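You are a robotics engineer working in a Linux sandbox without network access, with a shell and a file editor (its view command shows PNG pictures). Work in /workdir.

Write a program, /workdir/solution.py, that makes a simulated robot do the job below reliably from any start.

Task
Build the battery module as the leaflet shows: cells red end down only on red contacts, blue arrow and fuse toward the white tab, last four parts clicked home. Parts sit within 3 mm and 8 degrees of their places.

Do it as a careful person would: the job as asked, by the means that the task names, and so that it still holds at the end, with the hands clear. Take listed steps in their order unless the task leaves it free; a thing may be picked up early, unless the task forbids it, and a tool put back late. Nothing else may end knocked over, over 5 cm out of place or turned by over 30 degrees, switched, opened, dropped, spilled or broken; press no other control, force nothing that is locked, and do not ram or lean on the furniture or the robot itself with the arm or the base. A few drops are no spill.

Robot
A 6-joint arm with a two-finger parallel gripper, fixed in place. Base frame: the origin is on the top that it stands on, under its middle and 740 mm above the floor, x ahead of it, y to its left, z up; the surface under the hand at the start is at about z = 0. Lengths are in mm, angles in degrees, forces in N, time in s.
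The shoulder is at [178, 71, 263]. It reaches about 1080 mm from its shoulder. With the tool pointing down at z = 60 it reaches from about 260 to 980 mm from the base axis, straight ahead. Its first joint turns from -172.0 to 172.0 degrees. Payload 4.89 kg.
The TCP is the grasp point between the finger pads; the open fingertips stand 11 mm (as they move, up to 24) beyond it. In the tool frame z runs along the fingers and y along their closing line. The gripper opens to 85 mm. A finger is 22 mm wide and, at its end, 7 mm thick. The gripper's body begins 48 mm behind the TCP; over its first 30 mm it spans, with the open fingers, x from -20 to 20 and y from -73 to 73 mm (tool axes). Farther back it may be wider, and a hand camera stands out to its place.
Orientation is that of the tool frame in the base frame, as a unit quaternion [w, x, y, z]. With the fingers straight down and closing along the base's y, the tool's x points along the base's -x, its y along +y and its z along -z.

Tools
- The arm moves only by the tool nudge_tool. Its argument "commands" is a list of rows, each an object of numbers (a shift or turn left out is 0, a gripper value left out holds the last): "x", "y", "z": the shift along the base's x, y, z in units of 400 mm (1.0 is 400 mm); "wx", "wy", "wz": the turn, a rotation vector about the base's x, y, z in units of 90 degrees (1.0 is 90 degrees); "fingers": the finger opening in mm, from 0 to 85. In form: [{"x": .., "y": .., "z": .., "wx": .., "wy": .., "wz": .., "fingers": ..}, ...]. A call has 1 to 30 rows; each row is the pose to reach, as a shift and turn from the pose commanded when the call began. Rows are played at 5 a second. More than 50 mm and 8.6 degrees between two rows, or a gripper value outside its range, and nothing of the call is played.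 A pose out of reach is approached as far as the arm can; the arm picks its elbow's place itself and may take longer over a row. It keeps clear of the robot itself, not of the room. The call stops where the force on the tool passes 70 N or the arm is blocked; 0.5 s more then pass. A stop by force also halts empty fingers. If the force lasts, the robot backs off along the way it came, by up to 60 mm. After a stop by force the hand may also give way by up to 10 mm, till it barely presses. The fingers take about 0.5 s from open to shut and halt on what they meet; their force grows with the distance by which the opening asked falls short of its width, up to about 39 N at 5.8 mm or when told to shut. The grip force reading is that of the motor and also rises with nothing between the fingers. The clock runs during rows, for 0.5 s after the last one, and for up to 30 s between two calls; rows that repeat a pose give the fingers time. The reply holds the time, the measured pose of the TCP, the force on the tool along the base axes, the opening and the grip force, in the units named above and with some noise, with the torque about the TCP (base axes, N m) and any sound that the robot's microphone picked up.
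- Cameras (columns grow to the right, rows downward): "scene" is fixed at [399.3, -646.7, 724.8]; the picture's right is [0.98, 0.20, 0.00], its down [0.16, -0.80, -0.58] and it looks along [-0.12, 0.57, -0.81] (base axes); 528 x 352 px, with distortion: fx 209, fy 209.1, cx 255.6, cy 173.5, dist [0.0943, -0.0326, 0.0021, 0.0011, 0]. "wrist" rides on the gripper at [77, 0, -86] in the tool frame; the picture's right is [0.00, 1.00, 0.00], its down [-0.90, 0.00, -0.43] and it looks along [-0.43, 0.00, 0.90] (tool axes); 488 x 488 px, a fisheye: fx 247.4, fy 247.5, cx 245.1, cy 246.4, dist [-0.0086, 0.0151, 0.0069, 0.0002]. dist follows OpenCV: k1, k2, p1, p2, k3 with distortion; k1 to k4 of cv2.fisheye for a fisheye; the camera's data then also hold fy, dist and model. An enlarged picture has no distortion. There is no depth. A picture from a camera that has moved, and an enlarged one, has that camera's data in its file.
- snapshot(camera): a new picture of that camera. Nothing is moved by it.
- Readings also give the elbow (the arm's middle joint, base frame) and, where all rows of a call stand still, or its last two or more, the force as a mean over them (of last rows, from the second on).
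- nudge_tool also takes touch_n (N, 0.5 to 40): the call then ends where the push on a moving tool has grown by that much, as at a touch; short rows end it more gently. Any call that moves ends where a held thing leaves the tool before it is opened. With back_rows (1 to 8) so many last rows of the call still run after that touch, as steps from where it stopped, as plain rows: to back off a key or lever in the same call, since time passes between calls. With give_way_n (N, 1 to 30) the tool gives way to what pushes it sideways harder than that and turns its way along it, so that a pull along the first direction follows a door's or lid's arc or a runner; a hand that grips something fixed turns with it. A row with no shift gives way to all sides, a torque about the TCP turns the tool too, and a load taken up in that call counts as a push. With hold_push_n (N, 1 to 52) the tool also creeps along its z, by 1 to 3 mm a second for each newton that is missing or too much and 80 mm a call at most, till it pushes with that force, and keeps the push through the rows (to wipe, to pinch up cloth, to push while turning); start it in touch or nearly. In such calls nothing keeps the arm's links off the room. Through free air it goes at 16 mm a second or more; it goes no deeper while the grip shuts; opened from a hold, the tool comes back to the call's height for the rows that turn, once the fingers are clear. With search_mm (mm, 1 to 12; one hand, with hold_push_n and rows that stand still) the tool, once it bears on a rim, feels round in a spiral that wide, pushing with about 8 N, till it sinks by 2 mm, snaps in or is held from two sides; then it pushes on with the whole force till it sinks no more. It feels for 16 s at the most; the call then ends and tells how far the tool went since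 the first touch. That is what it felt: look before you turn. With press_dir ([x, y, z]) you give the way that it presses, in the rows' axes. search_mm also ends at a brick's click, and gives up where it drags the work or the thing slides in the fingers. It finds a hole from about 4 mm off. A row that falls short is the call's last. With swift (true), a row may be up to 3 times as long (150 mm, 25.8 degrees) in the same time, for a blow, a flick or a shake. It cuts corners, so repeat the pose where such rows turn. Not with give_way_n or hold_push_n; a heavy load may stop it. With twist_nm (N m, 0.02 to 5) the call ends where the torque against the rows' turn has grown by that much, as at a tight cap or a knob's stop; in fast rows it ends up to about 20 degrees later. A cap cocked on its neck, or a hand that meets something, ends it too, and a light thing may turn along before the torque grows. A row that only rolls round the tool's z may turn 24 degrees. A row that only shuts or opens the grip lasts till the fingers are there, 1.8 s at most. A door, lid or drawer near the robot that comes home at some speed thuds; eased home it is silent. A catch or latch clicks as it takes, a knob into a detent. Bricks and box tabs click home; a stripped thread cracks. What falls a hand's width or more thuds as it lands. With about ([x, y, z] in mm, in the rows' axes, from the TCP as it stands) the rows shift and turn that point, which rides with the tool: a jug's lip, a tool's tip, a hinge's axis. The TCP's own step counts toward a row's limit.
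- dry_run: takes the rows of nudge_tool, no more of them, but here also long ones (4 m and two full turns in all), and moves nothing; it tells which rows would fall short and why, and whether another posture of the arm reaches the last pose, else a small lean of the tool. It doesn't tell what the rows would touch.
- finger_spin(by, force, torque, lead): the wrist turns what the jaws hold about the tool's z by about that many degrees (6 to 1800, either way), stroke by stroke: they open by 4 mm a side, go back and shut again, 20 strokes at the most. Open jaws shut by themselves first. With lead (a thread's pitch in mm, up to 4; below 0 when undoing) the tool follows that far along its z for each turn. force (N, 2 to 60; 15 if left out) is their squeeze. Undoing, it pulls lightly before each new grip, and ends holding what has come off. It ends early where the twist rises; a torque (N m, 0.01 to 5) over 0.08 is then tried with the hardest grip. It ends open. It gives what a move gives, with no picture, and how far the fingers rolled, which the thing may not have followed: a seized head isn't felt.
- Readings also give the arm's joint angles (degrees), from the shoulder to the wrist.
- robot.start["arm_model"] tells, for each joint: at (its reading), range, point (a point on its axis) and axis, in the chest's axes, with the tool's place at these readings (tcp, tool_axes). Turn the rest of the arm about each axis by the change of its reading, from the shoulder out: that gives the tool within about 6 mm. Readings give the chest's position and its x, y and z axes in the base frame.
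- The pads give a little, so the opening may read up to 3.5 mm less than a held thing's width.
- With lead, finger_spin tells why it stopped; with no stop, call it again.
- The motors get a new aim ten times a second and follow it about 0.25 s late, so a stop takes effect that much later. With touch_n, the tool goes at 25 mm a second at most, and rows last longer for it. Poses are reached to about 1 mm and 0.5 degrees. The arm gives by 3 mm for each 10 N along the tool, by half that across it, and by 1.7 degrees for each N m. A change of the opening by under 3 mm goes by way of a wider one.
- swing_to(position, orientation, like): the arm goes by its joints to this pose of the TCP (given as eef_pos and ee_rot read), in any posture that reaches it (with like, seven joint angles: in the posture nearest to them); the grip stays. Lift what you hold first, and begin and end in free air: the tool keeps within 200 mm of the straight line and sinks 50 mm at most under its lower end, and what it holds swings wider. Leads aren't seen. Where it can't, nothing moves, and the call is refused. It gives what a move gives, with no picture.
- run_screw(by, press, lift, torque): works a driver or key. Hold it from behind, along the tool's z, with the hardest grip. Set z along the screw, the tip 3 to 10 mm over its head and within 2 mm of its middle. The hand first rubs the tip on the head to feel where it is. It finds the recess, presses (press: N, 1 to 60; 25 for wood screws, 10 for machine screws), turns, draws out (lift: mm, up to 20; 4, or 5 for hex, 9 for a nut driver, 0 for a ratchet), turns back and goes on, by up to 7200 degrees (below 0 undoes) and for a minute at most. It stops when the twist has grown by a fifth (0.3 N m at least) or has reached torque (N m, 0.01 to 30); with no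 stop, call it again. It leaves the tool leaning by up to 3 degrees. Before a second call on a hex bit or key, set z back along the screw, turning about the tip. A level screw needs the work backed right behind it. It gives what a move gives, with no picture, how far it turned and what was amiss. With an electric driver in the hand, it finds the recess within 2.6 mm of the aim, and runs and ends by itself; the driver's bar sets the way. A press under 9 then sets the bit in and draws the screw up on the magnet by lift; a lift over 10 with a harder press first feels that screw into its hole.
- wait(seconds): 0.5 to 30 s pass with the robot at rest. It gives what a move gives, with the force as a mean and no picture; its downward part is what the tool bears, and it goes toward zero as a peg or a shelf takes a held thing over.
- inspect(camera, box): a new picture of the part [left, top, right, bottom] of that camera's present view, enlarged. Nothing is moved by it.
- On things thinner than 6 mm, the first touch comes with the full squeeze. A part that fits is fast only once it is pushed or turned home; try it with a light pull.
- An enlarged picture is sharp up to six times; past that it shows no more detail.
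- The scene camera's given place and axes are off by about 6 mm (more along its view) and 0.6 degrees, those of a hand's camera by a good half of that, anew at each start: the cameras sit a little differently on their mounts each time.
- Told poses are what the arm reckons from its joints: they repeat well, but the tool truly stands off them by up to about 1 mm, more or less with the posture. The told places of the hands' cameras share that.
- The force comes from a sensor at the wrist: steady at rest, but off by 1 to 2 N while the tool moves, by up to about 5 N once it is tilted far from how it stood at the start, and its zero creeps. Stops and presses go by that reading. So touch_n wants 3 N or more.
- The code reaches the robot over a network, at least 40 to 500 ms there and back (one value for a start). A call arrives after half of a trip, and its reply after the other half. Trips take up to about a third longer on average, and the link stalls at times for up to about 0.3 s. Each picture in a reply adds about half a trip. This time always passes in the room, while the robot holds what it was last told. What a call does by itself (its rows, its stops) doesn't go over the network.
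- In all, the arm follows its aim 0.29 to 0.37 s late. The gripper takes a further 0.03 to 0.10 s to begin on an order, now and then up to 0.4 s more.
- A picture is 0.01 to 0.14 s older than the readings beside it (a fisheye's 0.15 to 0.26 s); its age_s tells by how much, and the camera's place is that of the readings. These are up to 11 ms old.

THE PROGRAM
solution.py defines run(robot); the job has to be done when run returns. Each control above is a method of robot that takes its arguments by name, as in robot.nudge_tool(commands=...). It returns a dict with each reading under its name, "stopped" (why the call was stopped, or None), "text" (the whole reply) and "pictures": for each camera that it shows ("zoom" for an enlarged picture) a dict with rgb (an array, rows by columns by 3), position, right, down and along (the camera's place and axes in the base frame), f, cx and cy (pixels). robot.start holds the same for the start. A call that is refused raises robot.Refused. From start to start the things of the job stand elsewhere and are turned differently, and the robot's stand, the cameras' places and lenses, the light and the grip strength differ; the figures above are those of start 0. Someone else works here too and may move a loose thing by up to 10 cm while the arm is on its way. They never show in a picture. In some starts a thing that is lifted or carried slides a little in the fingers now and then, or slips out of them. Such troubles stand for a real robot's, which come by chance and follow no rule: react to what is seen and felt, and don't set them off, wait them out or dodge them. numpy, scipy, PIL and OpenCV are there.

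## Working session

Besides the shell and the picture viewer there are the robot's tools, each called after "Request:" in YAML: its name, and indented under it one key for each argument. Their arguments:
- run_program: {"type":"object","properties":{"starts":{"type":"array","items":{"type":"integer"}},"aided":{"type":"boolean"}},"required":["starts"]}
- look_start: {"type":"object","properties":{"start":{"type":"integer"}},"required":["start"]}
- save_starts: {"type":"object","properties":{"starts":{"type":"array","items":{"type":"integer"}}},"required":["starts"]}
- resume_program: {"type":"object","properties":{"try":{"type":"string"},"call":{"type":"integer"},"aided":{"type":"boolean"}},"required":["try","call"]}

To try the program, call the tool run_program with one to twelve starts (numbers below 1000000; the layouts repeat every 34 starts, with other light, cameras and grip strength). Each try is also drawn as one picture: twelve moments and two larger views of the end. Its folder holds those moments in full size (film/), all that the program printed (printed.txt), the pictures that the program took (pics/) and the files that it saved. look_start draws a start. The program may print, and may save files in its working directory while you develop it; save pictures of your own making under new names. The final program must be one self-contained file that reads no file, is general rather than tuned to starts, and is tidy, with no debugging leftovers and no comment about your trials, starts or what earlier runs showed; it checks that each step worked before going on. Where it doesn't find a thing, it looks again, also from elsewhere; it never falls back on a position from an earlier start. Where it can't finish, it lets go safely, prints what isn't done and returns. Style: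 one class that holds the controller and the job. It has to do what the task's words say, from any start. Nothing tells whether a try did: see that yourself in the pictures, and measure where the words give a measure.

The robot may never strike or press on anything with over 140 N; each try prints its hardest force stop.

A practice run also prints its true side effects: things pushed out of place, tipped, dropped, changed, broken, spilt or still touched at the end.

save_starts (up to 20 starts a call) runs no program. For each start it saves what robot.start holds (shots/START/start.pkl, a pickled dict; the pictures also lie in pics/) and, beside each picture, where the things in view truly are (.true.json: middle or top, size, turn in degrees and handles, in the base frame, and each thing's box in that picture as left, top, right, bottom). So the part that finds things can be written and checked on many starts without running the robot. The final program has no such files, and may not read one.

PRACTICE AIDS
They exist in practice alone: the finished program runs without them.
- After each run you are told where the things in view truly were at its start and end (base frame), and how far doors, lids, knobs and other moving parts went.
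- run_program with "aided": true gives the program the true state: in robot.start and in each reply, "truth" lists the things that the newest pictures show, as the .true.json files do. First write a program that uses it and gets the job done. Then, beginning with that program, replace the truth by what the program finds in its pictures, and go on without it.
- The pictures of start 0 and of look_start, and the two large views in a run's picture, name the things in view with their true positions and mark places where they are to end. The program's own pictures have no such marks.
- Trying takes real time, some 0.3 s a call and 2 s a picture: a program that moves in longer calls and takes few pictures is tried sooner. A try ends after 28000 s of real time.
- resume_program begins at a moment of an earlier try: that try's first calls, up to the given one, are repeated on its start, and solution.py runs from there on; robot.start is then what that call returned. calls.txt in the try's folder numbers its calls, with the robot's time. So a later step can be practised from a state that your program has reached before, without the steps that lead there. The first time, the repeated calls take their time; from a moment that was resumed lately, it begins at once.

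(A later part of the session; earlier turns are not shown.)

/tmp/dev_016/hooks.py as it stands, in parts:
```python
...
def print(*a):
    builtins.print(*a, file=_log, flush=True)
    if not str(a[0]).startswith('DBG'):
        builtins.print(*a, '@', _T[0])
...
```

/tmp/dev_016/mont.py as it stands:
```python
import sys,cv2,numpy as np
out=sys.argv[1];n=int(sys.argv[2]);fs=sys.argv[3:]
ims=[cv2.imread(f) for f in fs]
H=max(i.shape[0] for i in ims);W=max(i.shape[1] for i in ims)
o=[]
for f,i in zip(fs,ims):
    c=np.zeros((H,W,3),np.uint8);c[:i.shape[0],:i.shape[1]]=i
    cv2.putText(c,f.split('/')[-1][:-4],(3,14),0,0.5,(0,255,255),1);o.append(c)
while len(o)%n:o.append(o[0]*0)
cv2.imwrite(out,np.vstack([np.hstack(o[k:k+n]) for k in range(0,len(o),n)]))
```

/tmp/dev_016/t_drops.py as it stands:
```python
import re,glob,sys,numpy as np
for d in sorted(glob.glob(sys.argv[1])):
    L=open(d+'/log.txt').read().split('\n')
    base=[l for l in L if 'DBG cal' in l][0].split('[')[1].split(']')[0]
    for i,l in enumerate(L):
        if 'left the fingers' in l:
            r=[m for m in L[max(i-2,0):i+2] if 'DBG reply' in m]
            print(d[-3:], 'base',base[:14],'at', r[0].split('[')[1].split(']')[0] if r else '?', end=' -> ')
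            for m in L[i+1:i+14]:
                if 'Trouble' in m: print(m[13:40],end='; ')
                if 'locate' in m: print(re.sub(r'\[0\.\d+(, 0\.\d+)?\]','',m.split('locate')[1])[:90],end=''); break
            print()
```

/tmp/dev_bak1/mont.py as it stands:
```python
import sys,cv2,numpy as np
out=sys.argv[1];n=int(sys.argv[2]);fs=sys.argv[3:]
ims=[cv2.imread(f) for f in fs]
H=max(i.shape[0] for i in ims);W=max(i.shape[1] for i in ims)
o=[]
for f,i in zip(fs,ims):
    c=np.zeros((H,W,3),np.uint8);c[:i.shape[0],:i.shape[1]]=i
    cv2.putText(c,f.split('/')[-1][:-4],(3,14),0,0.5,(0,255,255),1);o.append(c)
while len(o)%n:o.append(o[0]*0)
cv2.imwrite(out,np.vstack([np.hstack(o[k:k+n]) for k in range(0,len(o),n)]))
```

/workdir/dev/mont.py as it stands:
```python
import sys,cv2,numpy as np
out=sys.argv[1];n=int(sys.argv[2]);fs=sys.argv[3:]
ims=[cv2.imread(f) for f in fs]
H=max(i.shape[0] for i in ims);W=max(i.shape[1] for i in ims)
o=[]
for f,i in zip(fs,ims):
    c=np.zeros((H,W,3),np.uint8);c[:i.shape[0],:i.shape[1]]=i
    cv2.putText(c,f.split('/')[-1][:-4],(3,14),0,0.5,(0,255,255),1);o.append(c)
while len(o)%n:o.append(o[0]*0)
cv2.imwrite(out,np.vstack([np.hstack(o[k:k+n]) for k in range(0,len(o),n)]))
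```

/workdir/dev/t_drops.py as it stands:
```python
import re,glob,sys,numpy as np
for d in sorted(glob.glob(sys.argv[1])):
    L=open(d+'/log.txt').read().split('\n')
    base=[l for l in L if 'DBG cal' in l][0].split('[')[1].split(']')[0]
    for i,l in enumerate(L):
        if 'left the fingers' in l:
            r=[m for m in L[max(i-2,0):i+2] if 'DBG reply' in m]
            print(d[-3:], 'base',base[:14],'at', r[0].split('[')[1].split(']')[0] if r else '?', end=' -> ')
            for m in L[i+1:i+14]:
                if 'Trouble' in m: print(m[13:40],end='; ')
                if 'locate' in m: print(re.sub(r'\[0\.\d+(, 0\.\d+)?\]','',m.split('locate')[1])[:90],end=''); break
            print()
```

View /workdir/dev/m.png

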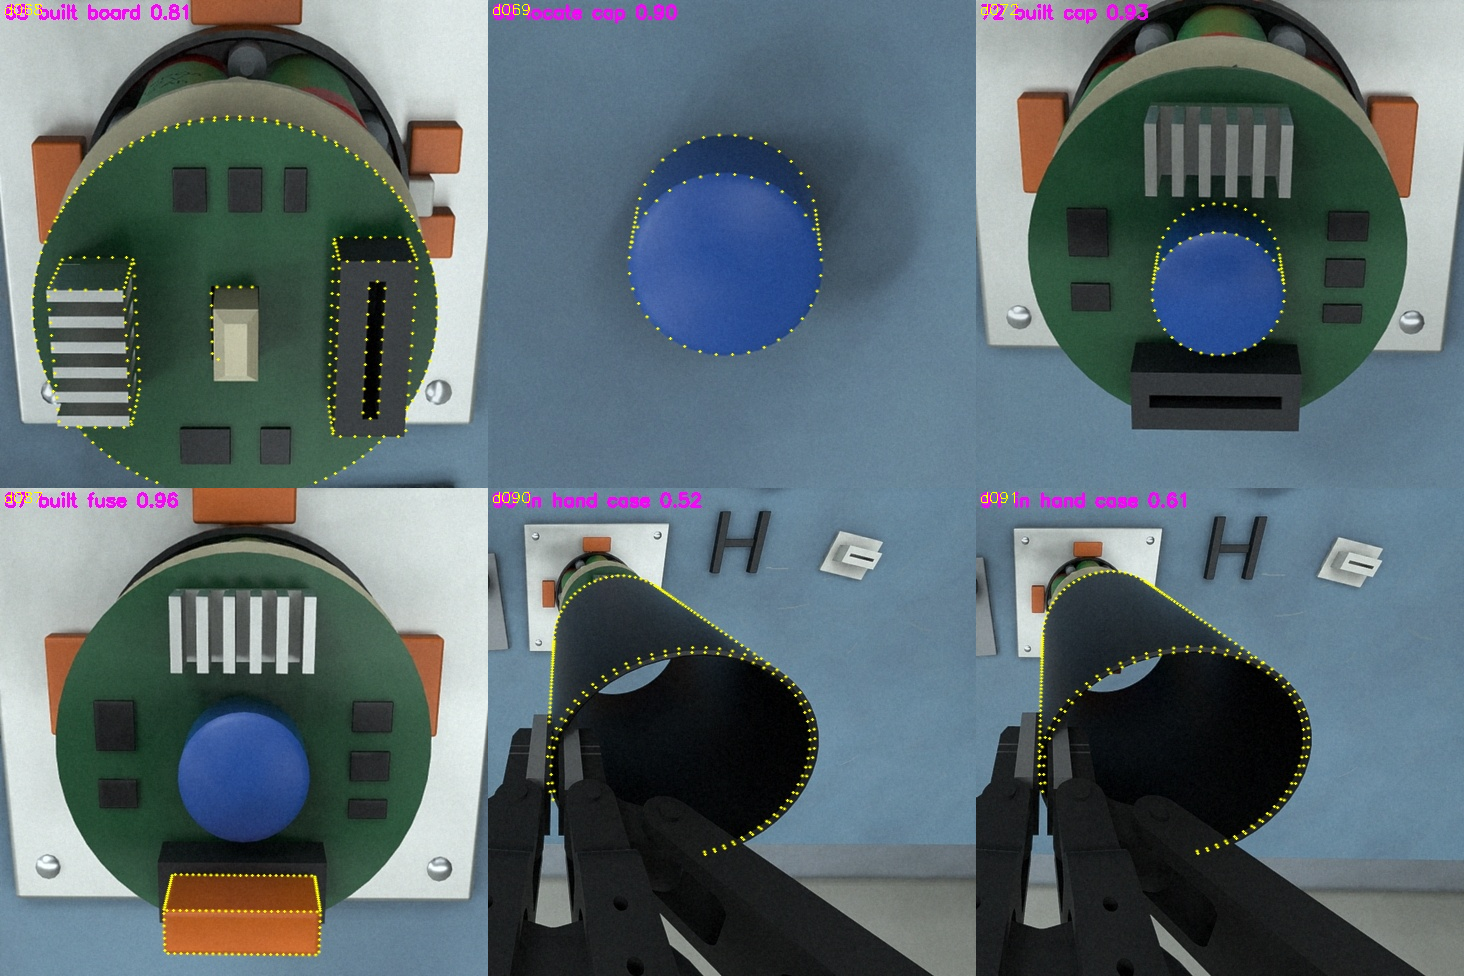

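```bash
cd /workdir; cat > dev/t_felt.py <<'E'
import re,glob,sys
for d in sorted(glob.glob(sys.argv[1])):
    kind=None;out={}
    for l in open(d+'/log.txt'):
        if l.startswith('DBG STEP'): kind=l.split()[2]+l.split()[3]
        if l.startswith('DBG felt'): out.setdefault(kind,[]).append(re.sub(r'\s+',' ',l.split('[')[1].split(']')[0].strip()))
        if 'under board' in l and kind.startswith('11'): out.setdefault('12case',[]).append('UNDER '+re.sub(r'\s+',' ',l[15:].strip()))
    print(d[5:], {k:v for k,v in out.items() if len(v)>1})
E
python3 dev/t_felt.py 'runs/01[67]*' | cut -c1-420
```

```text
016_start103 {'12case': ['UNDER 0.73 [ 0.6 0.1 -0.1] [ -0.7 -1.5 110.7] -0.2', '-0. -0.2 4.4']}
016_start105 {}
016_start107 {'12case': ['UNDER 0.72 [-0.3 -0.7 -0.1] [ -0.8 -2.2 111.2] 0.7', '-0.3 -0. 3.6']}
016_start108 {}
016_start113 {}
016_start116 {}
016_start118 {'2cell': ['-0.1 -0.7 12.3', '0.3 0.2 2.6', '0.1 0.1 2.8', '-0.2 -0.5 2.5', '-0. 0. 2.6', '0.4 -0.2 2.6', '-0. -0.2 2.7', '0.1 -0.2 2.6', '-0.2 0. 2.2']}
016_start119 {'12case': ['UNDER 0.82 [-0.5 -0.3 0.1] [ 0.1 -2.1 110.3] -0.3', '-0.3 -0.1 4.1']}
016_start123 {}
016_start124 {'12case': ['UNDER 0.43 [ 2.1 2. -0.1] [ 4.6 1.8 110.4] -0.4', '5. 1.2 59.6', '4.8 1.4 86.2', '0.5 0.9 4.4']}
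016_start129 {'12case': ['UNDER 0.73 [ 0. -1. -0.1] [ 0.4 -2.9 110.3] 0.4', '-0.2 -0.5 4.1']}
016_start132 {'12case': ['UNDER 0.83 [-0. 0.7 -0. ] [ 0. -0.4 110.9] -0.5', '0.5 -0.4 4.2']}
017_start105 {'11fuse': ['0.3 -0.3 7.7', '0.6 0.6 7.9'], '12case': ['UNDER 0.71 [-0.4 -1. -0.1] [ 1.1 -2.2 110.9] -0.1', '-0.7 -0. 3.8']}
017_start108 {'11fuse': ['0.3 0.4 11.5', '0.4 0.2 7.6'], '12case': ['UNDER 0.7 [ 0.5 1.9 -0.2] [ 1.3 -0. 110.7] -0.6', '0.4 -0.1 3.9']}
017_start113 {'12case': ['UNDER 0.75 [ 0.1 -1.9 -0.1] [ -1.2 -1.8 111.2] -0.0', '-0.3 0.1 3.7']}
017_start116 {}
017_start118 {'12case': ['UNDER 0.43 [ 0.4 2.3 -0. ] [ 1.2 4. 110.9] -0.0', '1.2 3.7 60.4', '1.1 3.4 54.9', '1.4 3.6 54.6', '0.9 3.5 58.', '1.4 3.6 59.5', '0.8 3.8 57.9', '-0.3 0.7 6.', '1.5 2.8 101.', '1.1 4.4 100.1']}
017_start123 {}
017_start124 {'12case': ['UNDER 0.79 [-0.2 0.6 0. ] [ 0.8 0.9 110.5] 0.9', '-0.2 -0. 4.6']}
017_start145 {'12case': ['UNDER 0.82 [-0.2 -0.2 -0.1] [ -0.9 -2. 111. ] 0.6', '-0.7 -1.8 55.7', '-1.2 -2.2 60.1', '-0.5 -0.3 4.7']}
017_start159 {'11fuse': ['-0. -0.3 7.8', '-0.3 -0.7 7.8']}
017_start160 {'12case': ['UNDER 0.69 [ 0.9 -1.4 -0.1] [ 1.4 -2.8 110.5] -0.8', '1.8 -3.1 56.', '-0.6 -1. 4.3']}
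017_start164 {'12case': ['UNDER 0.72 [1.7 1.2 0.1] [ 1.9 1.7 110.4] -0.4', '0.3 0. 4.8']}
017_start165 {'12case': ['UNDER 0.39 [ 0.6 -1.1 0. ] [ 0.8 -2.6 111.2] 0.1', '-0.3 -0.2 3.8']}
```

```bash
cd /workdir; sed -n '/STEP 10/,$p' runs/017_start159/log.txt | cut -c1-200 | head -100; grep -B32 -A25 "popped" runs/017_start105/log.txt | cut -c1-200
```

```text
DBG STEP 10 cap t 514.8
DBG 55 t519 locate cap 0.94 [ 250.7 -414.7    8.9] tilt 0.0 [0.94] | true-est [-0.7  0.7  0.1] tilt 0 yaw 23.0
DBG grip cap lean 0 room 3.0 suits True open 39
DBG 56 t522 locate cap 0.92 [ 250.5 -414.9    8.9] tilt 0.0 [0.92] | true-est [-0.5  0.9  0.1] tilt 0 yaw 23.0
DBG squeeze gap 24.8 F [ 0.  -0.2  0.2] off [-0.3  0.  -0.2]
DBG 57 t535 in hand cap 0.91 [ 551.8 -260.4  151.1] tilt 1.1 [ 0.1 -0.6  1. ] [ 0.  -0.9  0. ] | true-est [-0.8  0.4  0.9] tilt 0 yaw 54.0
DBG felt [-0.3 -0.3  5.9] [0.  0.2 0.1] False
DBG creep 10.7 [0.3 0.5 0.2]
DBG creep 9.5 [0.1 0.4 0.2]
DBG creep 8.9 [ 0.2  0.1 -0.3]
DBG creep 8.9 [0.1 0.7 0.3]
DBG creep 7.6 [0.4 0.6 0. ]
DBG creep 7.1 [-0.2  0.5  1.6]
DBG creep 6.9 [-0.3  0.6  3.3]
DBG creep 6.8 [-0.6  1.   5.4]
DBG creep 6.7 [-0.9  1.2  7.7]
DBG creep 6.7 [-0.2  0.8  7.5]
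DBG heard: snap 1 nudge_tool
DBG creep 5.8 [-0.2  0.2  7.6]
DBG 58 t556 built cap 0.96 [ 551.1 -262.   126.1] tilt 0.1 [-0.1 -1.7  4. ] [0.1 0.1 0.2] | true-est [-1.1  2.  -3.1] tilt 0 yaw 54.0
DBG 59 t565 built cap 0.89 [ 551.2 -260.   121.7] tilt 0.4 [ 0.1  0.2 -0.3] [ 0.3  0.3 -0. ] | true-est [-1.2  0.   1.3] tilt 0 yaw 54.0
DBG under board 0.85 [-0.1  0.2 -0.1] [  0.    0.1 110.5] 0.0
DBG STEP 11 fuse t 564.8
DBG 60 t569 locate fuse 0.83 [ 164.8 -229.3    4.5] tilt 90.0 [0.83] | true-est [-0.8  0.3  0.5] tilt 90 yaw 133.0
DBG grip fuse lean -15 room 1.66 suits False open 46.8
DBG 61 t576 locate fuse 0.80 [ 164.5 -229.     4.5] tilt 90.0 [0.8] | true-est [-0.5 -0.   0.5] tilt 90 yaw 133.0
DBG squeeze gap 32.4 F [-0.2  0.1 -1.1] off [-0.1  0.7 -0.4]
DBG 62 t601 locate fuse 0.95 [585.2 -55.4   4.5] tilt 90.0 [0.95] | true-est [-0.2  0.4  0.5] tilt 90 yaw -135.0
DBG grip fuse lean 30 room 3.0 suits True open 43
DBG 63 t606 locate fuse 0.87 [585.7 -55.3   3.6] tilt 90.9 [0.77] | true-est [-0.7  0.3  1.4] tilt 90 yaw -135.0
DBG squeeze gap 28.8 F [0.1 1.  0.6] off [-0.  -0.4  0.1]
DBG 64 t619 in hand fuse 0.85 [ 551.4 -233.8  153.8] tilt 0.4 [-3.7  0.6  3.5] [-0.1 -0.1  0. ] | true-est [-0.4 -2.2  5.2] tilt 1 yaw 180.0
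DBG creep 7.2 [-0.5  0.  -0.2]
DBG creep 7.3 [-0.4 -0.2 -0.2]
DBG creep 6.1 [-0.3  0.3  0.2]
DBG creep 4.9 [-0.3 -0.3 -0.3]
DBG creep 3.7 [-0.2 -0.1 -0.5]
DBG creep 3.8 [-0.3  0.1 -0.3]
DBG creep 2.7 [-0.3 -0.5 -0.3]
DBG creep 1.8 [-0.3 -0.3 -0.2]
DBG creep 0.7 [-0.4  0.1 -0.2]
DBG creep -0.2 [ 0.4 -0.1  0. ]
DBG felt [-0.  -0.3  7.8] [ 0.4 -0.1 -2.4] False
DBG creep 13.8 [ 0.3 -0.1  0. ]
DBG creep 13.1 [-0.1  0.3  1.3]
DBG creep 12.8 [0.3 0.3 2.7]
DBG creep 12.6 [ 0.1 -0.1  4.5]
DBG creep 12.3 [0.  0.  5.8]
DBG creep 12.0 [-0.3  0.4  8.5]
DBG heard: pop 0 nudge_tool
DBG creep 9.1 [0.1 1.2 4.5]
Trouble: a part has popped out.
DBG stock [] missing {}
DBG 65 t656 in hand fuse 0.87 [524.1 -83.8  49.8] tilt 89.5 [ 1.1 -0.1 -0.9] [-0.1  1.  -0. ] | true-est [-3.1  1.8  2.2] tilt 89 yaw -135.0
DBG STEP 11 fuse t 665.6
DBG creep 10.7 [0.4 0.7 0.7]
DBG creep 9.7 [-0.2  0.7  1.2]
DBG creep 8.8 [0.  0.7 0.5]
DBG creep 8.8 [0.1 0.9 0.7]
DBG creep 7.9 [0.1 0.2 1.3]
DBG creep 7.7 [0.1 0.6 3.4]
DBG creep 7.6 [-0.4  0.8  5.7]
DBG creep 7.4 [0.5 0.9 7.4]
DBG creep 7.4 [-0.4  1.6  7.9]
DBG creep 7.3 [0.3 1.3 9.7]
DBG heard: snap 1 nudge_tool
DBG creep 6.5 [-1.2  2.5 10.8]
DBG 66 t685 locate fuse 0.94 [522.6 -82.1   4.5] tilt 90.0 [0.94] | true-est [-0.6  0.1  0.5] tilt 90 yaw -135.0
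DBG grip fuse lean 38 room 2.42 suits True open 43
DBG 67 t689 locate fuse 0.90 [522.6 -82.1   4.5] tilt 90.0 [0.9] | true-est [-0.6  0.1  0.5] tilt 90 yaw -135.0
DBG squeeze gap 28.8 F [-0.1  1.2  0.7] off [-0.5 -0.   0.3]
DBG 68 t703 in hand fuse 0.89 [ 551.2 -229.4  156.8] tilt 16.6 [4.9 0.3 9.2] [ 0.  16.8 -0. ] | true-est [-1.2 -5.6  2.2] tilt 0 yaw -180.0
DBG creep 7.0 [-0.4  0.6 -0.3]
DBG creep 5.8 [-0.1  0.5  0.5]
DBG creep 5.8 [-0.1  0.5  0.4]
DBG creep 4.8 [-0.4  0.5  0.2]
DBG creep 4.0 [0.3 0.3 0. ]
DBG creep 2.9 [0.  0.3 0.3]
DBG creep 3.0 [-0.4  0.4  0.4]
DBG creep 1.8 [0.  0.5 0.2]
DBG creep 0.8 [-0.4  0.4  0.4]
DBG creep -0.2 [-0.2  0.2  0.2]
DBG felt [-0.3 -0.7  7.8] [-0.2  0.2 -1.8] False
DBG creep 12.6 [-0.3 -0.1 -0.2]
DBG creep 12.6 [ 0.1  0.2 -0.2]
DBG creep 11.7 [0.  0.2 0.1]
DBG creep 10.6 [-0.3  0.   0.2]
DBG creep 9.6 [-0.2 -0.1  0.5]
DBG creep 9.7 [0.2 0.3 0.1]
DBG creep 8.6 [0.1 0.2 0.4]
DBG creep 7.7 [ 0.1 -0.2  0.6]
DBG creep 6.6 [ 0.  -0.4  0.4]
DBG creep 5.5 [ 0.  -0.3  0.1]
DBG creep 5.5 [-0.2 -0.2  0.2]
DBG creep 4.5 [ 0.  -0.1  0.3]
DBG creep 3.4 [0.2 0.1 0.7]
DBG creep 3.0 [-0.1  0.5  2.5]
DBG creep 2.9 [-0.2  0.5  3.9]
DBG creep 2.6 [-0.2  1.3  6. ]
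DBG creep 2.6 [0.  0.9 5.8]
DBG heard: snap 1 nudge_tool
DBG creep 5.0 [-0.6  0.8 10.1]
DBG 69 t678 built cap 0.92 [ 601.9 -262.4  123.4] tilt 0.7 [0.4 0.1 0.9] [-0.7 -0.1 -0. ] | true-est [-0.9  1.4 -0.4] tilt 0 yaw 84.0
DBG under board 0.85 [ 0.8 -0.4 -0. ] [  1.4  -1.2 111. ] 0.1
DBG STEP 11 fuse t 678.3
DBG 70 t681 locate fuse 0.92 [ 385.3 -150.8    4.5] tilt 90.0 [0.92] | true-est [-0.3  1.8  0.5] tilt 90 yaw -134.0
DBG grip fuse lean 0 room 3.0 suits False open 43
DBG 71 t685 locate fuse 0.91 [ 385.1 -151.     4.5] tilt 90.0 [0.91] | true-est [-0.1  2.   0.5] tilt 90 yaw -134.0
DBG squeeze gap 28.8 F [ 0.2 -0.3  1. ] off [ 0.3  0.1 -0.1]
DBG 72 t697 in hand fuse 0.78 [ 635. -418.   48.] tilt 91.7 [-0.6 -1.1  1.5] [-0.  -1.3  0.2] | true-est [-1.  2.  1.] tilt 90 yaw -135.0
DBG 73 t709 locate fuse 0.97 [ 635.4 -416.3    4.5] tilt 90.0 [0.97] | true-est [-0.4  2.3  0.5] tilt 90 yaw -135.0
DBG grip fuse lean 30 room 1.89 suits True open 43
DBG 74 t712 locate fuse 0.94 [ 635.4 -416.4    4.5] tilt 90.0 [0.94] | true-est [-0.4  2.4  0.5] tilt 90 yaw -135.0
DBG squeeze gap 28.8 F [-0.8  0.   2.7] off [0.8 0.6 0.2]
DBG 75 t726 in hand fuse 0.77 [ 602.4 -238.3  156.4] tilt 1.2 [-3.5  0.6  1.7] [-0.1 -1.2 -0.3] | true-est [-0.4 -0.7  3.6] tilt 0 yaw 180.0
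DBG creep 7.0 [-1.4  0.2 -0.6]
DBG creep 5.8 [-1.1 -0.1 -0.5]
DBG creep 5.8 [-1.3  0.2 -0.4]
DBG creep 4.7 [-1.4  0.5 -0.5]
DBG creep 3.6 [-1.6  0.4 -0.5]
DBG creep 2.5 [-1.5  0.3 -0.5]
DBG creep 2.5 [-1.4  0.7 -0.5]
DBG creep 1.5 [-1.   0.3 -0.2]
DBG creep 0.5 [-1.1  0.  -0.2]
DBG creep 0.0 [-1.4  0.6  2.1]
DBG creep 0.0 [-1.1  0.3  3.5]
DBG creep -0.3 [-1.3  0.4  5.7]
DBG felt [ 0.3 -0.3  7.7] [-1.3  0.4  8.4] False
DBG creep 13.7 [-1.2  0.4  5.6]
DBG creep 13.3 [-1.2 -0.1  8.3]
DBG heard: pop 0 nudge_tool
DBG creep 11.0 [-1.   2.2  5. ]
Trouble: a part has popped out.
DBG stock [] missing {}
DBG 76 t759 in hand fuse 0.86 [604.3 -86.1  46.7] tilt 87.5 [ 2.3 -1.2  2.9] [0.  2.6 0.1] | true-est [-1.3  2.1  0.3] tilt 87 yaw -135.0
DBG STEP 11 fuse t 768.8
DBG creep 10.8 [-0.3  0.5  1. ]
DBG creep 9.8 [0.  0.6 0.7]
DBG creep 9.7 [-0.1  0.1  1. ]
DBG creep 8.7 [0.  0.3 0.7]
DBG creep 8.0 [-0.5  0.1  1.7]
DBG creep 7.9 [-0.1 -0.1  3.7]
DBG creep 7.8 [-0.5  0.   5.9]
DBG creep 7.8 [-0.3  0.2  5.5]
DBG creep 7.6 [-0.6  0.5  7.8]
DBG creep 7.6 [-1.1  1.2  9.5]
DBG creep 7.6 [-1.5  0.8  9.4]
DBG heard: snap 1 nudge_tool
DBG creep 6.4 [-1.6  1.1 10.5]
DBG 77 t789 locate fuse 0.94 [604.5 -85.2   4.5] tilt 90.0 [0.94] | true-est [-0.5  1.2  0.5] tilt 90 yaw -135.0
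DBG grip fuse lean 38 room 2.42 suits True open 43
DBG 78 t792 locate fuse 0.92 [604.5 -85.2   4.5] tilt 90.0 [0.92] | true-est [-0.5  1.2  0.5] tilt 90 yaw -135.0
DBG squeeze gap 28.8 F [-0.5  0.2  0.2] off [-0.4 -0.1  0.3]
DBG 79 t806 in hand fuse 0.85 [ 602.7 -239.6  158. ] tilt 0.9 [-1.7  0.6  0.3] [-0.  -0.6 -0. ] | true-est [-0.7  0.6  1. ] tilt 0 yaw -180.0
DBG creep 7.8 [-0.9 -0.2  0.3]
DBG creep 6.8 [-0.8  0.3 -0.1]
DBG creep 5.7 [-0.7  0.  -0.2]
DBG creep 4.7 [-1.1  0.1  0. ]
```

```bash
cd /workdir; grep -h "in hand fuse" runs/01[67]*/log.txt | cut -c1-170; python3 dev/mont.py dev/m.png 3 runs/017_start159/d064.jpg runs/017_start159/d068.jpg runs/017_start105/d075.jpg runs/017_start105/d079.jpg runs/017_start118/d086.jpg runs/017_start159/d058.jpg
```

```text
DBG 71 t753 in hand fuse 0.94 [ 289.6 -487.4  158.2] tilt 1.2 [ 0.1 -0.3  2.1] [-0.1 -1.3  0.2] | true-est [ 1.4  0.4 -0.2] tilt 0 yaw -46.0
DBG 65 t764 in hand fuse 0.86 [ 498.1 -286.6  158.7] tilt 0.4 [-1.2 -0.8  0.6] [ 0.  -0.2  0. ] | true-est [ 0.9 -0.4  1.3] tilt 0 yaw -180.0
DBG 83 t933 in hand fuse 0.81 [584.7 -80.7  47.5] tilt 92.0 [-0.2 -0.7  1.1] [ 0.  -1.9 -0.1] | true-est [0.3 0.7 1.5] tilt 90 yaw -90.0
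DBG 88 t1006 in hand fuse 0.86 [521.7 -77.3  48.6] tilt 92.5 [-0.6 -0.4  0.3] [ 0.1  2.5 -0.7] | true-est [1.3 1.3 1.4] tilt 90 yaw 136.0
DBG 91 t1040 in hand fuse 0.86 [ 550.1 -243.3  156.5] tilt 4.9 [2.3 0.6 7.1] [0.  5.2 0.1] | true-est [0.9 0.3 0.5] tilt 5 yaw 179.0
DBG 64 t695 in hand fuse 0.77 [ 555.7 -291.5  160. ] tilt 3.2 [ 1.  -0.4  1. ] [-0.   3.4 -0. ] | true-est [ 1.3 -0.5 -2. ] tilt 1 yaw 135.0
DBG 72 t789 in hand fuse 0.88 [ 555.5 -462.3   47.9] tilt 90.7 [-0.6 -0.7  1.6] [ 0.  -0.9 -0.1] | true-est [0.5 1.3 2.1] tilt 90 yaw -90.0
DBG 75 t822 in hand fuse 0.80 [ 399.1 -286.8  154.2] tilt 1.0 [-4.  -0.8  2.8] [ 0.  -0.8  0.2] | true-est [ 0.9 -0.2  3.8] tilt 0 yaw -180.0
DBG 67 t620 in hand fuse 0.77 [ 600.3 -288.9  155.1] tilt 1.2 [-3.   0.   4.5] [ 0.  -1.4 -0.1] | true-est [-0.3  1.9  3.9] tilt 0 yaw -1.0
DBG 72 t697 in hand fuse 0.78 [ 635. -418.   48.] tilt 91.7 [-0.6 -1.1  1.5] [-0.  -1.3  0.2] | true-est [-1.  2.  1.] tilt 90 yaw -135.0
DBG 75 t726 in hand fuse 0.77 [ 602.4 -238.3  156.4] tilt 1.2 [-3.5  0.6  1.7] [-0.1 -1.2 -0.3] | true-est [-0.4 -0.7  3.6] tilt 0 yaw 180.0
DBG 76 t759 in hand fuse 0.86 [604.3 -86.1  46.7] tilt 87.5 [ 2.3 -1.2  2.9] [0.  2.6 0.1] | true-est [-1.3  2.1  0.3] tilt 87 yaw -135.0
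DBG 79 t806 in hand fuse 0.85 [ 602.7 -239.6  158. ] tilt 0.9 [-1.7  0.6  0.3] [-0.  -0.6 -0. ] | true-est [-0.7  0.6  1. ] tilt 0 yaw -180.0
DBG 69 t793 in hand fuse 0.47 [ 552.3 -241.9  159.8] tilt 0.1 [-2.   1.   3.8] [-0.  -0.   0.1] | true-est [-0.3  3.9  0.2] tilt 4 yaw 1.0
DBG 70 t805 in hand fuse 0.72 [ 552.7 -235.1  150.9] tilt 1.1 [ 0.6  1.2 -1.4] [-0.3 -0.7  0.7] | true-est [-0.7  3.1  0.1] tilt 4 yaw 1.0
DBG 68 t680 in hand fuse 0.85 [ 548.8 -181.9  157.6] tilt 1.1 [-1.3 -0.4  3.2] [ 0.1 -1.2  0.2] | true-est [ 0.2 -3.1  3.4] tilt 0 yaw 180.0
DBG 73 t698 in hand fuse 0.81 [ 398.1 -289.6  157.9] tilt 3.2 [-1.3  0.3  0.2] [0.  3.1 0.1] | true-est [-0.1  1.6 -2.9] tilt 1 yaw -180.0
DBG 77 t773 in hand fuse 0.82 [ 630.4 -478.2   48.4] tilt 90.8 [-0.9  0.4  1.5] [-0.  -0.8  0.2] | true-est [-0.4  1.2  1.6] tilt 90 yaw 180.0
DBG 80 t796 in hand fuse 0.81 [ 630. -478.   48.] tilt 85.2 [-1.1  0.6  2.5] [-0.2  4.6  0.5] | true-est [-1.  1.  1.] tilt 89 yaw 179.0
DBG 83 t839 in hand fuse 0.81 [ 507.1 -503.8   49.1] tilt 92.3 [-1.4 -1.   0. ] [-0.1  2.5 -0. ] | true-est [-1.1 -0.2  0.9] tilt 90 yaw 135.0
DBG 86 t869 in hand fuse 0.75 [ 601.7 -314.7  160.9] tilt 1.5 [ 0.6  0.6 -1.2] [0.  1.3 0.1] | true-est [-0.7  0.7 -1.9] tilt 0 yaw 180.0
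DBG 110 t1622 in hand fuse 0.72 [ 554.  -293.1  159.9] tilt 2.3 [ 0.3 -0.1 -0.7] [ 0.   2.5 -0. ] | true-est [-0.   0.1 -0.9] tilt 0 yaw 136.0
DBG 66 t580 in hand fuse 0.81 [ 448.8 -236.9  160.7] tilt 1.2 [ 0.7  0.4 -0.2] [ 0.   1.2 -0.1] | true-est [-0.8 -0.1  0.3] tilt 0 yaw 1.0
DBG 64 t619 in hand fuse 0.85 [ 551.4 -233.8  153.8] tilt 0.4 [-3.7  0.6  3.5] [-0.1 -0.1  0. ] | true-est [-0.4 -2.2  5.2] tilt 1 yaw 180.0
DBG 65 t656 in hand fuse 0.87 [524.1 -83.8  49.8] tilt 89.5 [ 1.1 -0.1 -0.9] [-0.1  1.  -0. ] | true-est [-3.1  1.8  2.2] tilt 89 yaw -135.0
DBG 68 t703 in hand fuse 0.89 [ 551.2 -229.4  156.8] tilt 16.6 [4.9 0.3 9.2] [ 0.  16.8 -0. ] | true-est [-1.2 -5.6  2.2] tilt 0 yaw -180.0
DBG 67 t632 in hand fuse 0.93 [ 551.9 -233.7  158.7] tilt 2.0 [ 1.1  0.4 -1.4] [-0.   1.8  0. ] | true-est [-0.9 -1.3  0.3] tilt 0 yaw -1.0
DBG 65 t754 in hand fuse 0.86 [ 625.4 -221.4  153.8] tilt 0.9 [-3.8  0.4  3. ] [-0.1 -0.9  0.1] | true-est [0.6 0.4 3.2] tilt 1 yaw -46.0
DBG 67 t836 in hand fuse 0.84 [ 498.4 -285.1  161.2] tilt 2.5 [ 0.7  0.6 -0.6] [ 0.   2.5 -0.1] | true-est [1.6 0.1 0.8] tilt 0 yaw 1.0
```

View /workdir/dev/m.png

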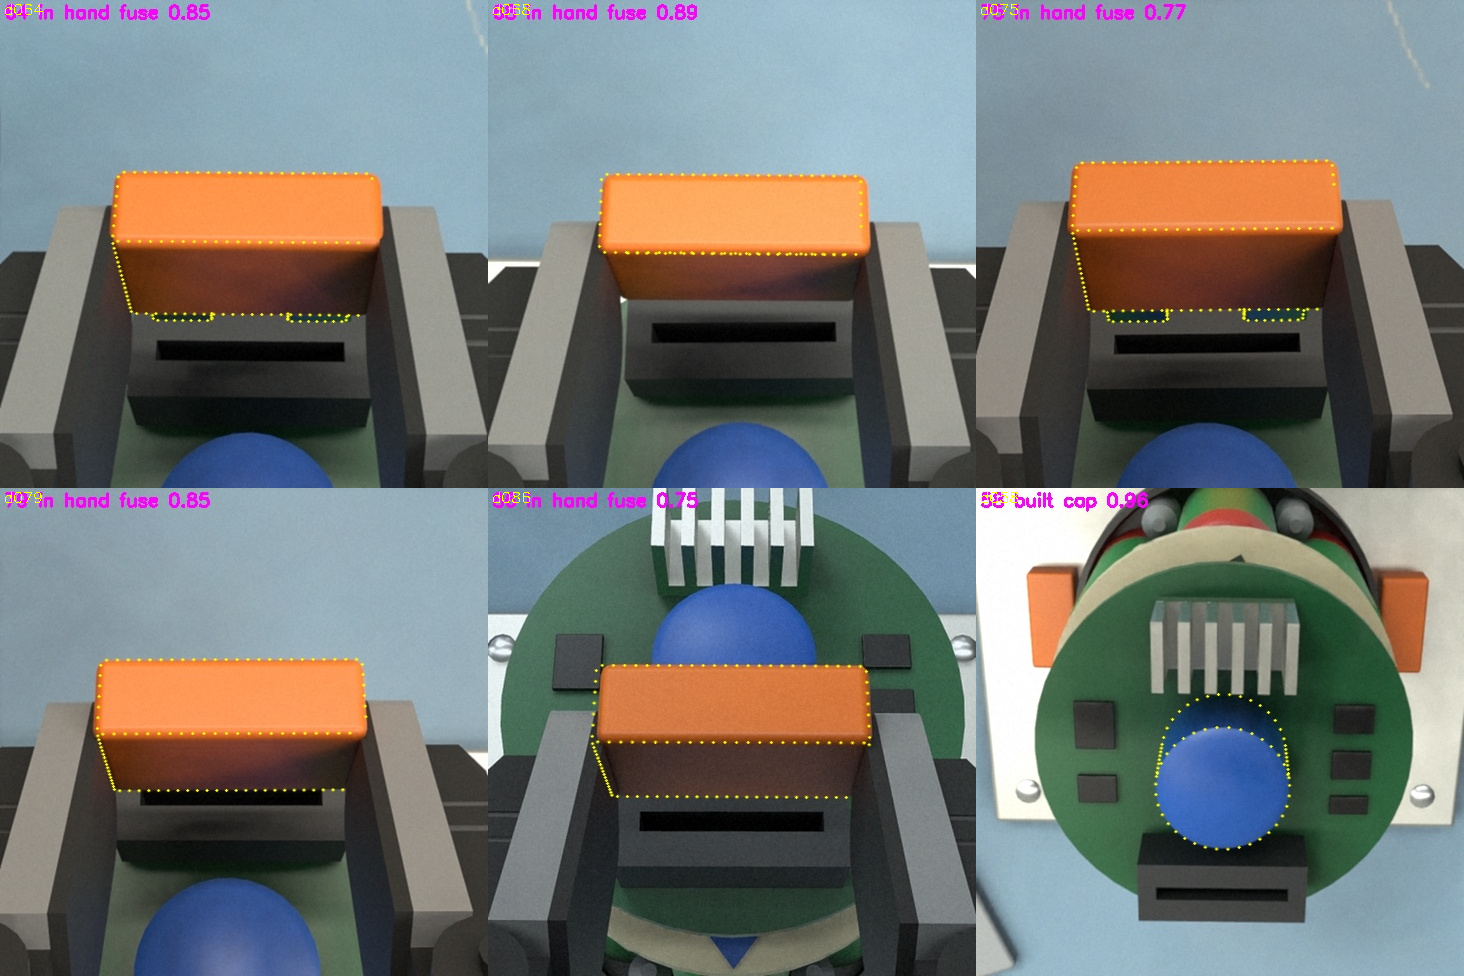

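```bash
cd /workdir; python3 dev/t_drops.py 'runs/01[67]*'; grep -A12 -B8 "@ 556\|t55[0-9]" runs/017_start123/log.txt | cut -c1-200 | head -50; echo ----; sed -n '/pop/,$p' runs/017_start159/log.txt | grep -v creep | tail -52 | cut -c1-220 | head -40
```

```text
103 base  274.7 -502.6  at  267.3 -477.5  119.  -> cell does not sit in its pl;  cell 0.92 [ 281.  -746.7   32.4] tilt 0.0  | true-est [1.  0.7 0.6] tilt 0 yaw 31.0
105 base  600.9 -261.8  at 691.3 -82.4  95.3 ->  cell 0.91 [ 871.1 -258.4   38.4] tilt 0.0  | true-est [-1.1  1.4  0.6] tilt 0 yaw 146.0
105 base  600.9 -261.8  at  714.3 -127.8  172.3 ->  cell 0.87 [765.   74.1  13. ] tilt 90.0  | true-est [-1.   0.9  0. ] tilt 90 yaw -165.0
107 base  499.2 -310.2  at  577.7 -149.    87.2 ->  cell 0.88 [ 575.4 -117.3   13. ] tilt 90.0  | true-est [0.6 0.3 0. ] tilt 90 yaw -140.0
108 base  550.  -260.3  at  573.  -247.5  130.3 -> cell does not sit in its pl;  cell 0.90 [ 616.6 -233.7   38.4] tilt 0.0  | true-est [-0.6  0.7  2.6] tilt 0 yaw -108.0
108 base  550.  -260.3  at  740.8 -311.3   90.1 ->  cell 0.83 [ 743.8 -302.2   13. ] tilt 90.0  | true-est [ 0.2 -0.8  0. ] tilt 90 yaw 138.0
108 base  550.  -260.3  at 650.  -40.8  90.5 ->  cell 0.88 [662.8 -13.6  13. ] tilt 90.0  | true-est [-0.8  0.6  0. ] tilt 90 yaw 113.0
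108 base  550.  -260.3  at  730.3 -320.1   94.6 ->  cell 0.90 [ 888.1 -144.8   38.4] tilt 0.0  | true-est [-0.1  0.8  0.6] tilt 0 yaw -158.0
108 base  550.  -260.3  at  616.5 -140.2  245.7 ->  cell 0.89 [ 588.9 -100.2   13. ] tilt 90.0  | true-est [0.1 0.2 0. ] tilt 90 yaw 112.0
108 base  550.  -260.3  at 678.2  15.9  91.  ->  cell 0.84 [697.9  27.6  13. ] tilt 90.0  | true-est [0.1 0.4 0. ] tilt 90 yaw -43.0
113 base  549.7 -209.1  at  669.7 -269.4  109.3 ->  cell 0.87 [ 991.1 -322.1   13. ] tilt 90.0  | true-est [-0.1 -1.9  0. ] tilt 90 yaw -8.0
116 base  399.  -311.4  at  410.5 -323.8  231.8 -> cell does not sit in its pl;  cell 0.87 [ 700.8 -248.6   38.4] tilt 0.0  | true-est [1.2 1.6 0.6] tilt 0 yaw -148.0
116 base  399.  -311.4  at  399.4 -284.7  175.5 ->  cell 0.87 [ 450.3 -177.6   13. ] tilt 90.0  | true-est [0.7 0.6 0. ] tilt 90 yaw -179.0
118 base  600.8 -290.2  at  569.5 -468.1   94.5 ->  cell 0.93 [ 580.3 -475.2   32.4] tilt 0.0  | true-est [-0.3  0.2  0.6] tilt 0 yaw -9.0
118 base  600.8 -290.2  at  510.  -410.3  108.5 ->  cell 0.89 [ 530.  -454.8   13. ] tilt 90.0  | true-est [-1.  -0.2  0. ] tilt 90 yaw -174.
119 base  549.4 -260.6  at  667.5 -166.4  155.9 ->  cell 0.90 [ 842.2 -228.7   38.4] tilt 0.0  | true-est [0.8 0.7 0.6] tilt 0 yaw 147.0
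119 base  549.4 -260.6  at  685.3 -110.4   91.1 ->  cell 0.89 [ 864.6 -171.5   38.4] tilt 0.0  | true-est [1.4 0.5 0.6] tilt 0 yaw -144.0
119 base  549.4 -260.6  at  612.7 -229.   168.4 -> cell does not sit in its pl;  cell 0.96 [776.9 -33.3  13. ] tilt 90.0  | true-est [0.1 0.3 0. ] tilt 90 yaw 128.0
119 base  549.4 -260.6  at  460.1 -408.1  108.9 ->  cell 0.86 [ 466.5 -373.4   13. ] tilt 90.0  | true-est [0.5 1.4 0. ] tilt 90 yaw -10.0
119 base  549.4 -260.6  at  322.9 -398.9   89.4 ->  cell 0.90 [ 305.8 -416.8   13. ] tilt 90.0  | true-est [1.2 0.8 0. ] tilt 90 yaw -43.0
119 base  549.4 -260.6  at  551.3 -221.8  269.9 ->  fuse 0.92 [ 645.6 -178.7    4.5] tilt 90.0  | true-est [0.4 0.7 0.5] tilt 90 yaw 91.0
124 base  571.6 -274.4  at 527.8 -55.1  88.4 ->  cell 0.97 [525.7 -86.7  13. ] tilt 90.0  | true-est [ 1.3 -0.3  0. ] tilt 90 yaw 0.0
105 base  600.9 -261.9  at  663.8 -184.4  172.8 -> cell does not sit in its pl;  cell 0.90 [ 724.9 -122.6   13. ] tilt 90.0  | true-est [-0.9  1.6  0. ] tilt 90 yaw 2.0
108 base  550.  -260.5  at  468.8 -331.2  199.6 -> cap does not sit in its pla;  cap 0.90 [ 389.1 -399.     8.9] tilt 0.0  | true-est [-0.1  0.   0.1] tilt 0 yaw -74.0
113 base  549.9 -209.2  at  706.9 -122.1  172.1 ->  cell 0.97 [844.  11.  13.] tilt 90.0  | true-est [ 1. -1.  0.] tilt 90 yaw 133.0
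116 base  398.9 -311.5  at  632.1 -153.3  245.2 ->  cell 0.96 [ 668.9 -150.    13. ] tilt 90.0  | true-est [1.1 2.  0. ] tilt 90 yaw 0.0
116 base  398.9 -311.5  at  359.2 -301.1  306.5 -> case does not sit in its pl; 
118 base  600.6 -290.3  at  576.8 -276.8  175.2 -> cell does not sit in its pl;  cell 0.89 [ 624.7 -421.7   13. ] tilt 90.0  | true-est [-0.7  0.7  0. ] tilt 90 yaw 58.0
118 base  600.6 -290.3  at  549.1 -280.3  340.5 -> ase is to be seen.; 
123 base  500.5 -309.9  at  673.1 -172.9  197.6 -> 
123 base  500.5 -309.9  at 561.3 -39.4  94.4 ->  cell 0.92 [561.1 -39.8  32.4] tilt 180.0  | true-est [-1.1 -0.2  0.6] tilt 180 yaw -104.0
124 base  571.6 -274.3  at 541.8 -34.6 245.3 ->  cell 0.89 [480.5 -12.1  13. ] tilt 90.0  | true-est [ 0.5 -0.9  0. ] tilt 90 yaw 136.0
124 base  571.6 -274.3  at  417.2 -359.4   92.9 ->  cell 0.92 [ 416.1 -359.1   32.4] tilt 0.0  | true-est [ 0.9 -0.9  0.6] tilt 0 yaw 101.0
124 base  571.6 -274.3  at  531.1 -303.   174.3 -> cell does not sit in its pl;  cell 0.94 [ 420.  -361.4   32.4] tilt 0.0  | true-est [ 1.  -1.6  0.6] tilt 0 yaw 99.0
124 base  571.6 -274.3  at  605.5 -358.9  148.6 -> sleeve does not sit in its ;  sleeve 0.18 [ 639.1 -569.5   16.3] tilt 5.6  | true-est [ 0.9 -2.5 -0.3] tilt 90 yaw -172
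124 base  571.6 -274.3  at 248.4 100.9 340.  ->  sleeve 0.11 [272.8 126.4  13. ] tilt 0.0  | true-est [ 3.2 -1.4  3. ] tilt 90 yaw 131.0
124 base  571.6 -274.3  at  576.1 -406.9  203.  ->  lid 0.79 [ 556.4 -475.     7. ] tilt 0.0  | true-est [ 1.6 -1.   0. ] tilt 0 yaw 33.0
----
DBG stock [] missing {}
DBG no way [ 704.5 -105.3  340. ] [] [3.]
Trouble: there is no clear way.
DBG stock [] missing {}
DBG stock [] missing {}
DBG no way [ 691.7 -148.3  340.1] [] [3.]
Trouble: there is no clear way.
DBG stock [] missing {}
DBG stock [] missing {}
DBG stock [] missing {}
DBG no way [ 422.2 -444.3  339.9] [] [3.]
Trouble: there is no clear way.
DBG stock [] missing {}
DBG stock [] missing {}
DBG stock [] missing {}
DBG no way [ 685.4 -442.9  339.6] [] [3.]
Trouble: there is no clear way.
DBG stock [] missing {}
DBG stock [] missing {}
DBG stock [] missing {}
DBG stock [] missing {}
DBG no way [ 852.8 -277.6  340. ] [] [3.]
Trouble: there is no clear way.
DBG stock [] missing {}
DBG stock [] missing {}
DBG stock [] missing {}
DBG stock [] missing {}
DBG no way [ 867.3 -260.4  339.8] [] [3.]
Trouble: there is no clear way.
DBG stock [] missing {}
DBG stock [] missing {}
DBG stock [] missing {}
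DBG travel option 2 True
DBG stock [] missing {}
DBG no way [889.7 -68.2 339.9] [] [3.]
Trouble: there is no clear way.
DBG stock [] missing {}
DBG stock [] missing {}
DBG stock [] missing {}
DBG travel option 2 True
```

```bash
cd /workdir; sed -n '/STEP 8 /,/STEP 9 /p' runs/017_start124/log.txt | grep -v "creep\|dry run" | cut -c1-250 | head -90
```

```text
DBG STEP 8 sleeve t 686.1
DBG 56 t690 locate sleeve 0.70 [ 636.1 -558.7   13. ] tilt 0.0 [0.7] | true-est [ 0.9 -1.3  0. ] tilt 0 yaw -158.0
DBG grip sleeve lean 0 room 3.0 suits True open 46
DBG 57 t694 locate sleeve 0.69 [ 636.1 -558.7   13. ] tilt 0.0 [0.69] | true-est [ 0.9 -1.3  0. ] tilt 0 yaw -158.0
DBG squeeze gap 31.6 F [-0.1  0.1  0.8] off [-0.2  0.  -0. ]
DBG reply 707.3 [ 605.5 -358.9  148.6] [ 0.8 -0.4  0.2] 0.0 ['stopped in row 10: the held thing left the tool; the commanded pose is now the measured one']
Trouble: the sleeve has left the fingers.
DBG stock [('sleeve', 639, -554, 0.62)] missing {}
DBG STEP 8 sleeve t 723.1
DBG 58 t729 built sleeve 0.26 [ 565.4 -268.1  103.5] tilt 0.2 [-6.   6.1  5.6] [ 0.   0.2 -0.2] | true-est [  74.6 -303.9  -87.5] tilt 90 yaw -172.0
DBG 59 t739 built sleeve 0.15 [ 572.5 -273.7   97.4] tilt 0.4 [ 1.1  0.5 -0.5] [-0.1  0.4 -0. ] | true-est [  67.5 -298.3  -81.4] tilt 90 yaw -172.0
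Trouble: the sleeve does not sit in its place.
DBG stock [] missing {'sleeve': 1}
DBG stock [('rack', 353, -98, 0.82)] missing {'sleeve': 1}
DBG stock [('rack', 353, -98, 0.82), ('sleeve', 635, -554, 0.73)] missing {}
DBG STEP 8 sleeve t 776.0
DBG 60 t783 locate sleeve 0.18 [ 639.1 -569.5   16.3] tilt 5.6 [0.13] | true-est [ 0.9 -2.5 -0.3] tilt 90 yaw -172.0
DBG 61 t789 locate sleeve 0.12 [ 642.1 -572.3   11.8] tilt 7.6 [0.1] | true-est [-2.1  0.3  4.2] tilt 90 yaw -172.0
DBG 62 t789 free sleeve 0.50 [ 639.4 -571.7   15.6] tilt 94.3 | true-est [ 0.6 -0.3  0.4] tilt 90 yaw -172.0
DBG grip sleeve lean 0 room 3.0 suits False open 46
DBG 63 t798 locate sleeve 0.60 [ 639.4 -570.8   15.7] tilt 90.0 [0.6] | true-est [ 0.6 -1.2  0.3] tilt 90 yaw -172.0
DBG squeeze gap 31.6 F [0.1 0.1 0.6] off [0.1 0.2 0.2]
DBG 64 t810 in hand sleeve 0.76 [ 528.4 -486.    62.7] tilt 89.8 [ 0.  -0.6 -1.2] [0.  0.1 0. ] | true-est [ 0.6 -1.   0.3] tilt 90 yaw -180.0
DBG squeeze gap 30.8 F [1.7 2.5 1.5] off [-0.6 -0.2 -0.1]
DBG 65 t826 in hand sleeve 0.84 [ 528.6 -485.4   39. ] tilt 0.4 [-0.1 -0.6  2.1] [0.  0.3 0.1] | true-est [ 0.4 -1.6  0. ] tilt 179 yaw 135.0
DBG 66 t840 locate sleeve 0.70 [ 528.2 -486.2   13. ] tilt 0.0 [0.7] 
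DBG 67 t846 locate sleeve 0.50 [ 528.2 -486.3   13. ] tilt 0.0 [0.5] 
DBG 68 t846 free sleeve 0.67 [ 528.2 -486.3   12.8] tilt 180.0 
DBG grip sleeve lean 0 room 3.0 suits False open 46
DBG 69 t853 locate sleeve 0.66 [ 528.2 -486.4   12.8] tilt 180.0 [0.66] 
DBG squeeze gap 31.1 F [-0.1  0.3  0.5] off [0.  0.1 0.6]
DBG no way [ 528.5 -486.9   47.4] [] [3.]
Trouble: there is no clear way.
DBG stock [] missing {}
DBG stock [('rack', 353, -98, 0.81)] missing {}
DBG 70 t891 in hand sleeve 0.82 [ 550.5 -464.3   57.9] tilt 179.9 [-1.   0.9  0.3] [-0.1 -0.  -0. ] | true-est [ 0.5 -0.7  0.1] tilt 180 yaw 152.0
DBG STEP 8 sleeve t 901.8
DBG 71 t904 locate sleeve 0.70 [ 549.7 -465.7   13. ] tilt 180.0 [0.7] 
DBG grip sleeve lean 0 room 3.0 suits False open 46
DBG 72 t907 locate sleeve 0.67 [ 549.6 -465.8   13. ] tilt 180.0 [0.67] 
DBG squeeze gap 30.8 F [-0.1  0.9  0.5] off [ 0.1 -0.7  0.3]
DBG no way [ 549.4 -464.9   47.7] [] [3.]
Trouble: there is no clear way.
DBG stock [('rack', 353, -98, 0.84)] missing {}
DBG stock [('rack', 353, -98, 0.83)] missing {}
DBG 73 t950 in hand sleeve 0.78 [ 422.9 -378.6   57.8] tilt 179.8 [-0.6  0.8  0.2] [-0.  0.  0.] | true-est [ 1.1 -1.4  0.2] tilt 180 yaw -180.0
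DBG STEP 8 sleeve t 960.8
DBG 74 t965 locate sleeve 0.71 [ 422.6 -379.9   13. ] tilt 180.0 [0.71] 
DBG grip sleeve lean 0 room 3.0 suits False open 46
DBG 75 t968 locate sleeve 0.72 [ 422.6 -380.    13. ] tilt 180.0 [0.72] 
DBG squeeze gap 31.9 F [0.1 0.2 1. ] off [-0.6  0.4  0.2]
DBG no way [ 422.2 -380.2   47.2] [] [3.]
Trouble: there is no clear way.
DBG stock [('case', 652, -117, 0.6)] missing {}
DBG stock [('case', 652, -117, 0.6), ('rack', 353, -98, 0.83)] missing {}
DBG stock [('rack', 353, -98, 0.82)] missing {}
DBG 76 t1022 in hand sleeve 0.76 [ 465.  -422.7   57.8] tilt 179.8 [0.2 0.8 0.2] [-0.   0.1 -0. ] | true-est [ 1.  -1.3  0.2] tilt 180 yaw -176.0
DBG STEP 8 sleeve t 1033.5
DBG 77 t1039 locate sleeve 0.81 [ 465.1 -422.4   13. ] tilt 180.0 [0.81] | true-est [ 0.9 -1.6  0. ] tilt 180 yaw -177.0
DBG grip sleeve lean 0 room 3.0 suits False open 46
DBG 78 t1043 locate sleeve 0.79 [ 465.2 -422.4   13. ] tilt 180.0 [0.79] | true-est [ 0.8 -1.6  0. ] tilt 180 yaw -177.0
DBG squeeze gap 31.9 F [ 0.3 -0.6  0.4] off [ 0.4 -0.3 -0.2]
DBG no way [ 464.8 -422.5   47.6] [] [3.]
Trouble: there is no clear way.
DBG stock [('rack', 353, -98, 0.84)] missing {}
DBG stock [('rack', 353, -98, 0.8)] missing {}
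DBG stock [('rack', 353, -98, 0.8)] missing {}
DBG 79 t1103 in hand sleeve 0.66 [ 485.5 -443.1   57.1] tilt 179.7 [1.4 0.8 0.5] [-0.   0.3  0. ] | true-est [ 0.5 -0.9  0.9] tilt 180 yaw 15.0
DBG STEP 8 sleeve t 1114.4
DBG 80 t1118 locate sleeve 0.69 [ 486.4 -444.1   13. ] tilt 180.0 [0.69] 
DBG 81 t1124 locate sleeve 0.69 [ 486.3 -444.1   13. ] tilt 180.0 [0.69] 
DBG 82 t1124 free sleeve 0.68 [ 486.3 -444.1   12.8] tilt 179.9 
DBG grip sleeve lean 0 room 3.0 suits False open 46
DBG 83 t1133 locate sleeve 0.67 [ 486.2 -444.1   13. ] tilt 180.0 [0.67] 
DBG squeeze gap 31.9 F [0.3 0.  1.2] off [-0.6  0.1  0.5]
DBG no way [ 485.8 -444.4   47.5] [] [3.]
Trouble: there is no clear way.
DBG stock [('case', 629, -124, 0.48)] missing {}
DBG stock [('case', 638, -124, 0.5), ('rack', 353, -98, 0.84)] missing {}
DBG stock [] missing {}
DBG stock [] missing {}
DBG 84 t1201 in hand sleeve 0.79 [ 421.9 -380.4   58. ] tilt 179.6 [-0.9 -1.4 -0. ] [ 0.  -0.3  0. ] | true-est [ 1.1 -1.6 -0. ] tilt 180 yaw -116.0
DBG STEP 8 sleeve t 1211.8
DBG 85 t1215 locate sleeve 0.75 [ 423.2 -380.2   13. ] tilt 180.0 [0.75] 
DBG grip sleeve lean 0 room 3.0 suits False open 46
DBG 86 t1221 locate sleeve 0.71 [ 423.5 -380.    13. ] tilt 180.0 [0.71] 
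DBG squeeze gap 31.1 F [ 0.6 -0.1  0. ] off [ 0.2 -0.2  0.4]
DBG no way [ 423.3 -379.9   47.2] [] [3.]
Trouble: there is no clear way.
DBG stock [('rack', 353, -98, 0.84)] missing {}
```

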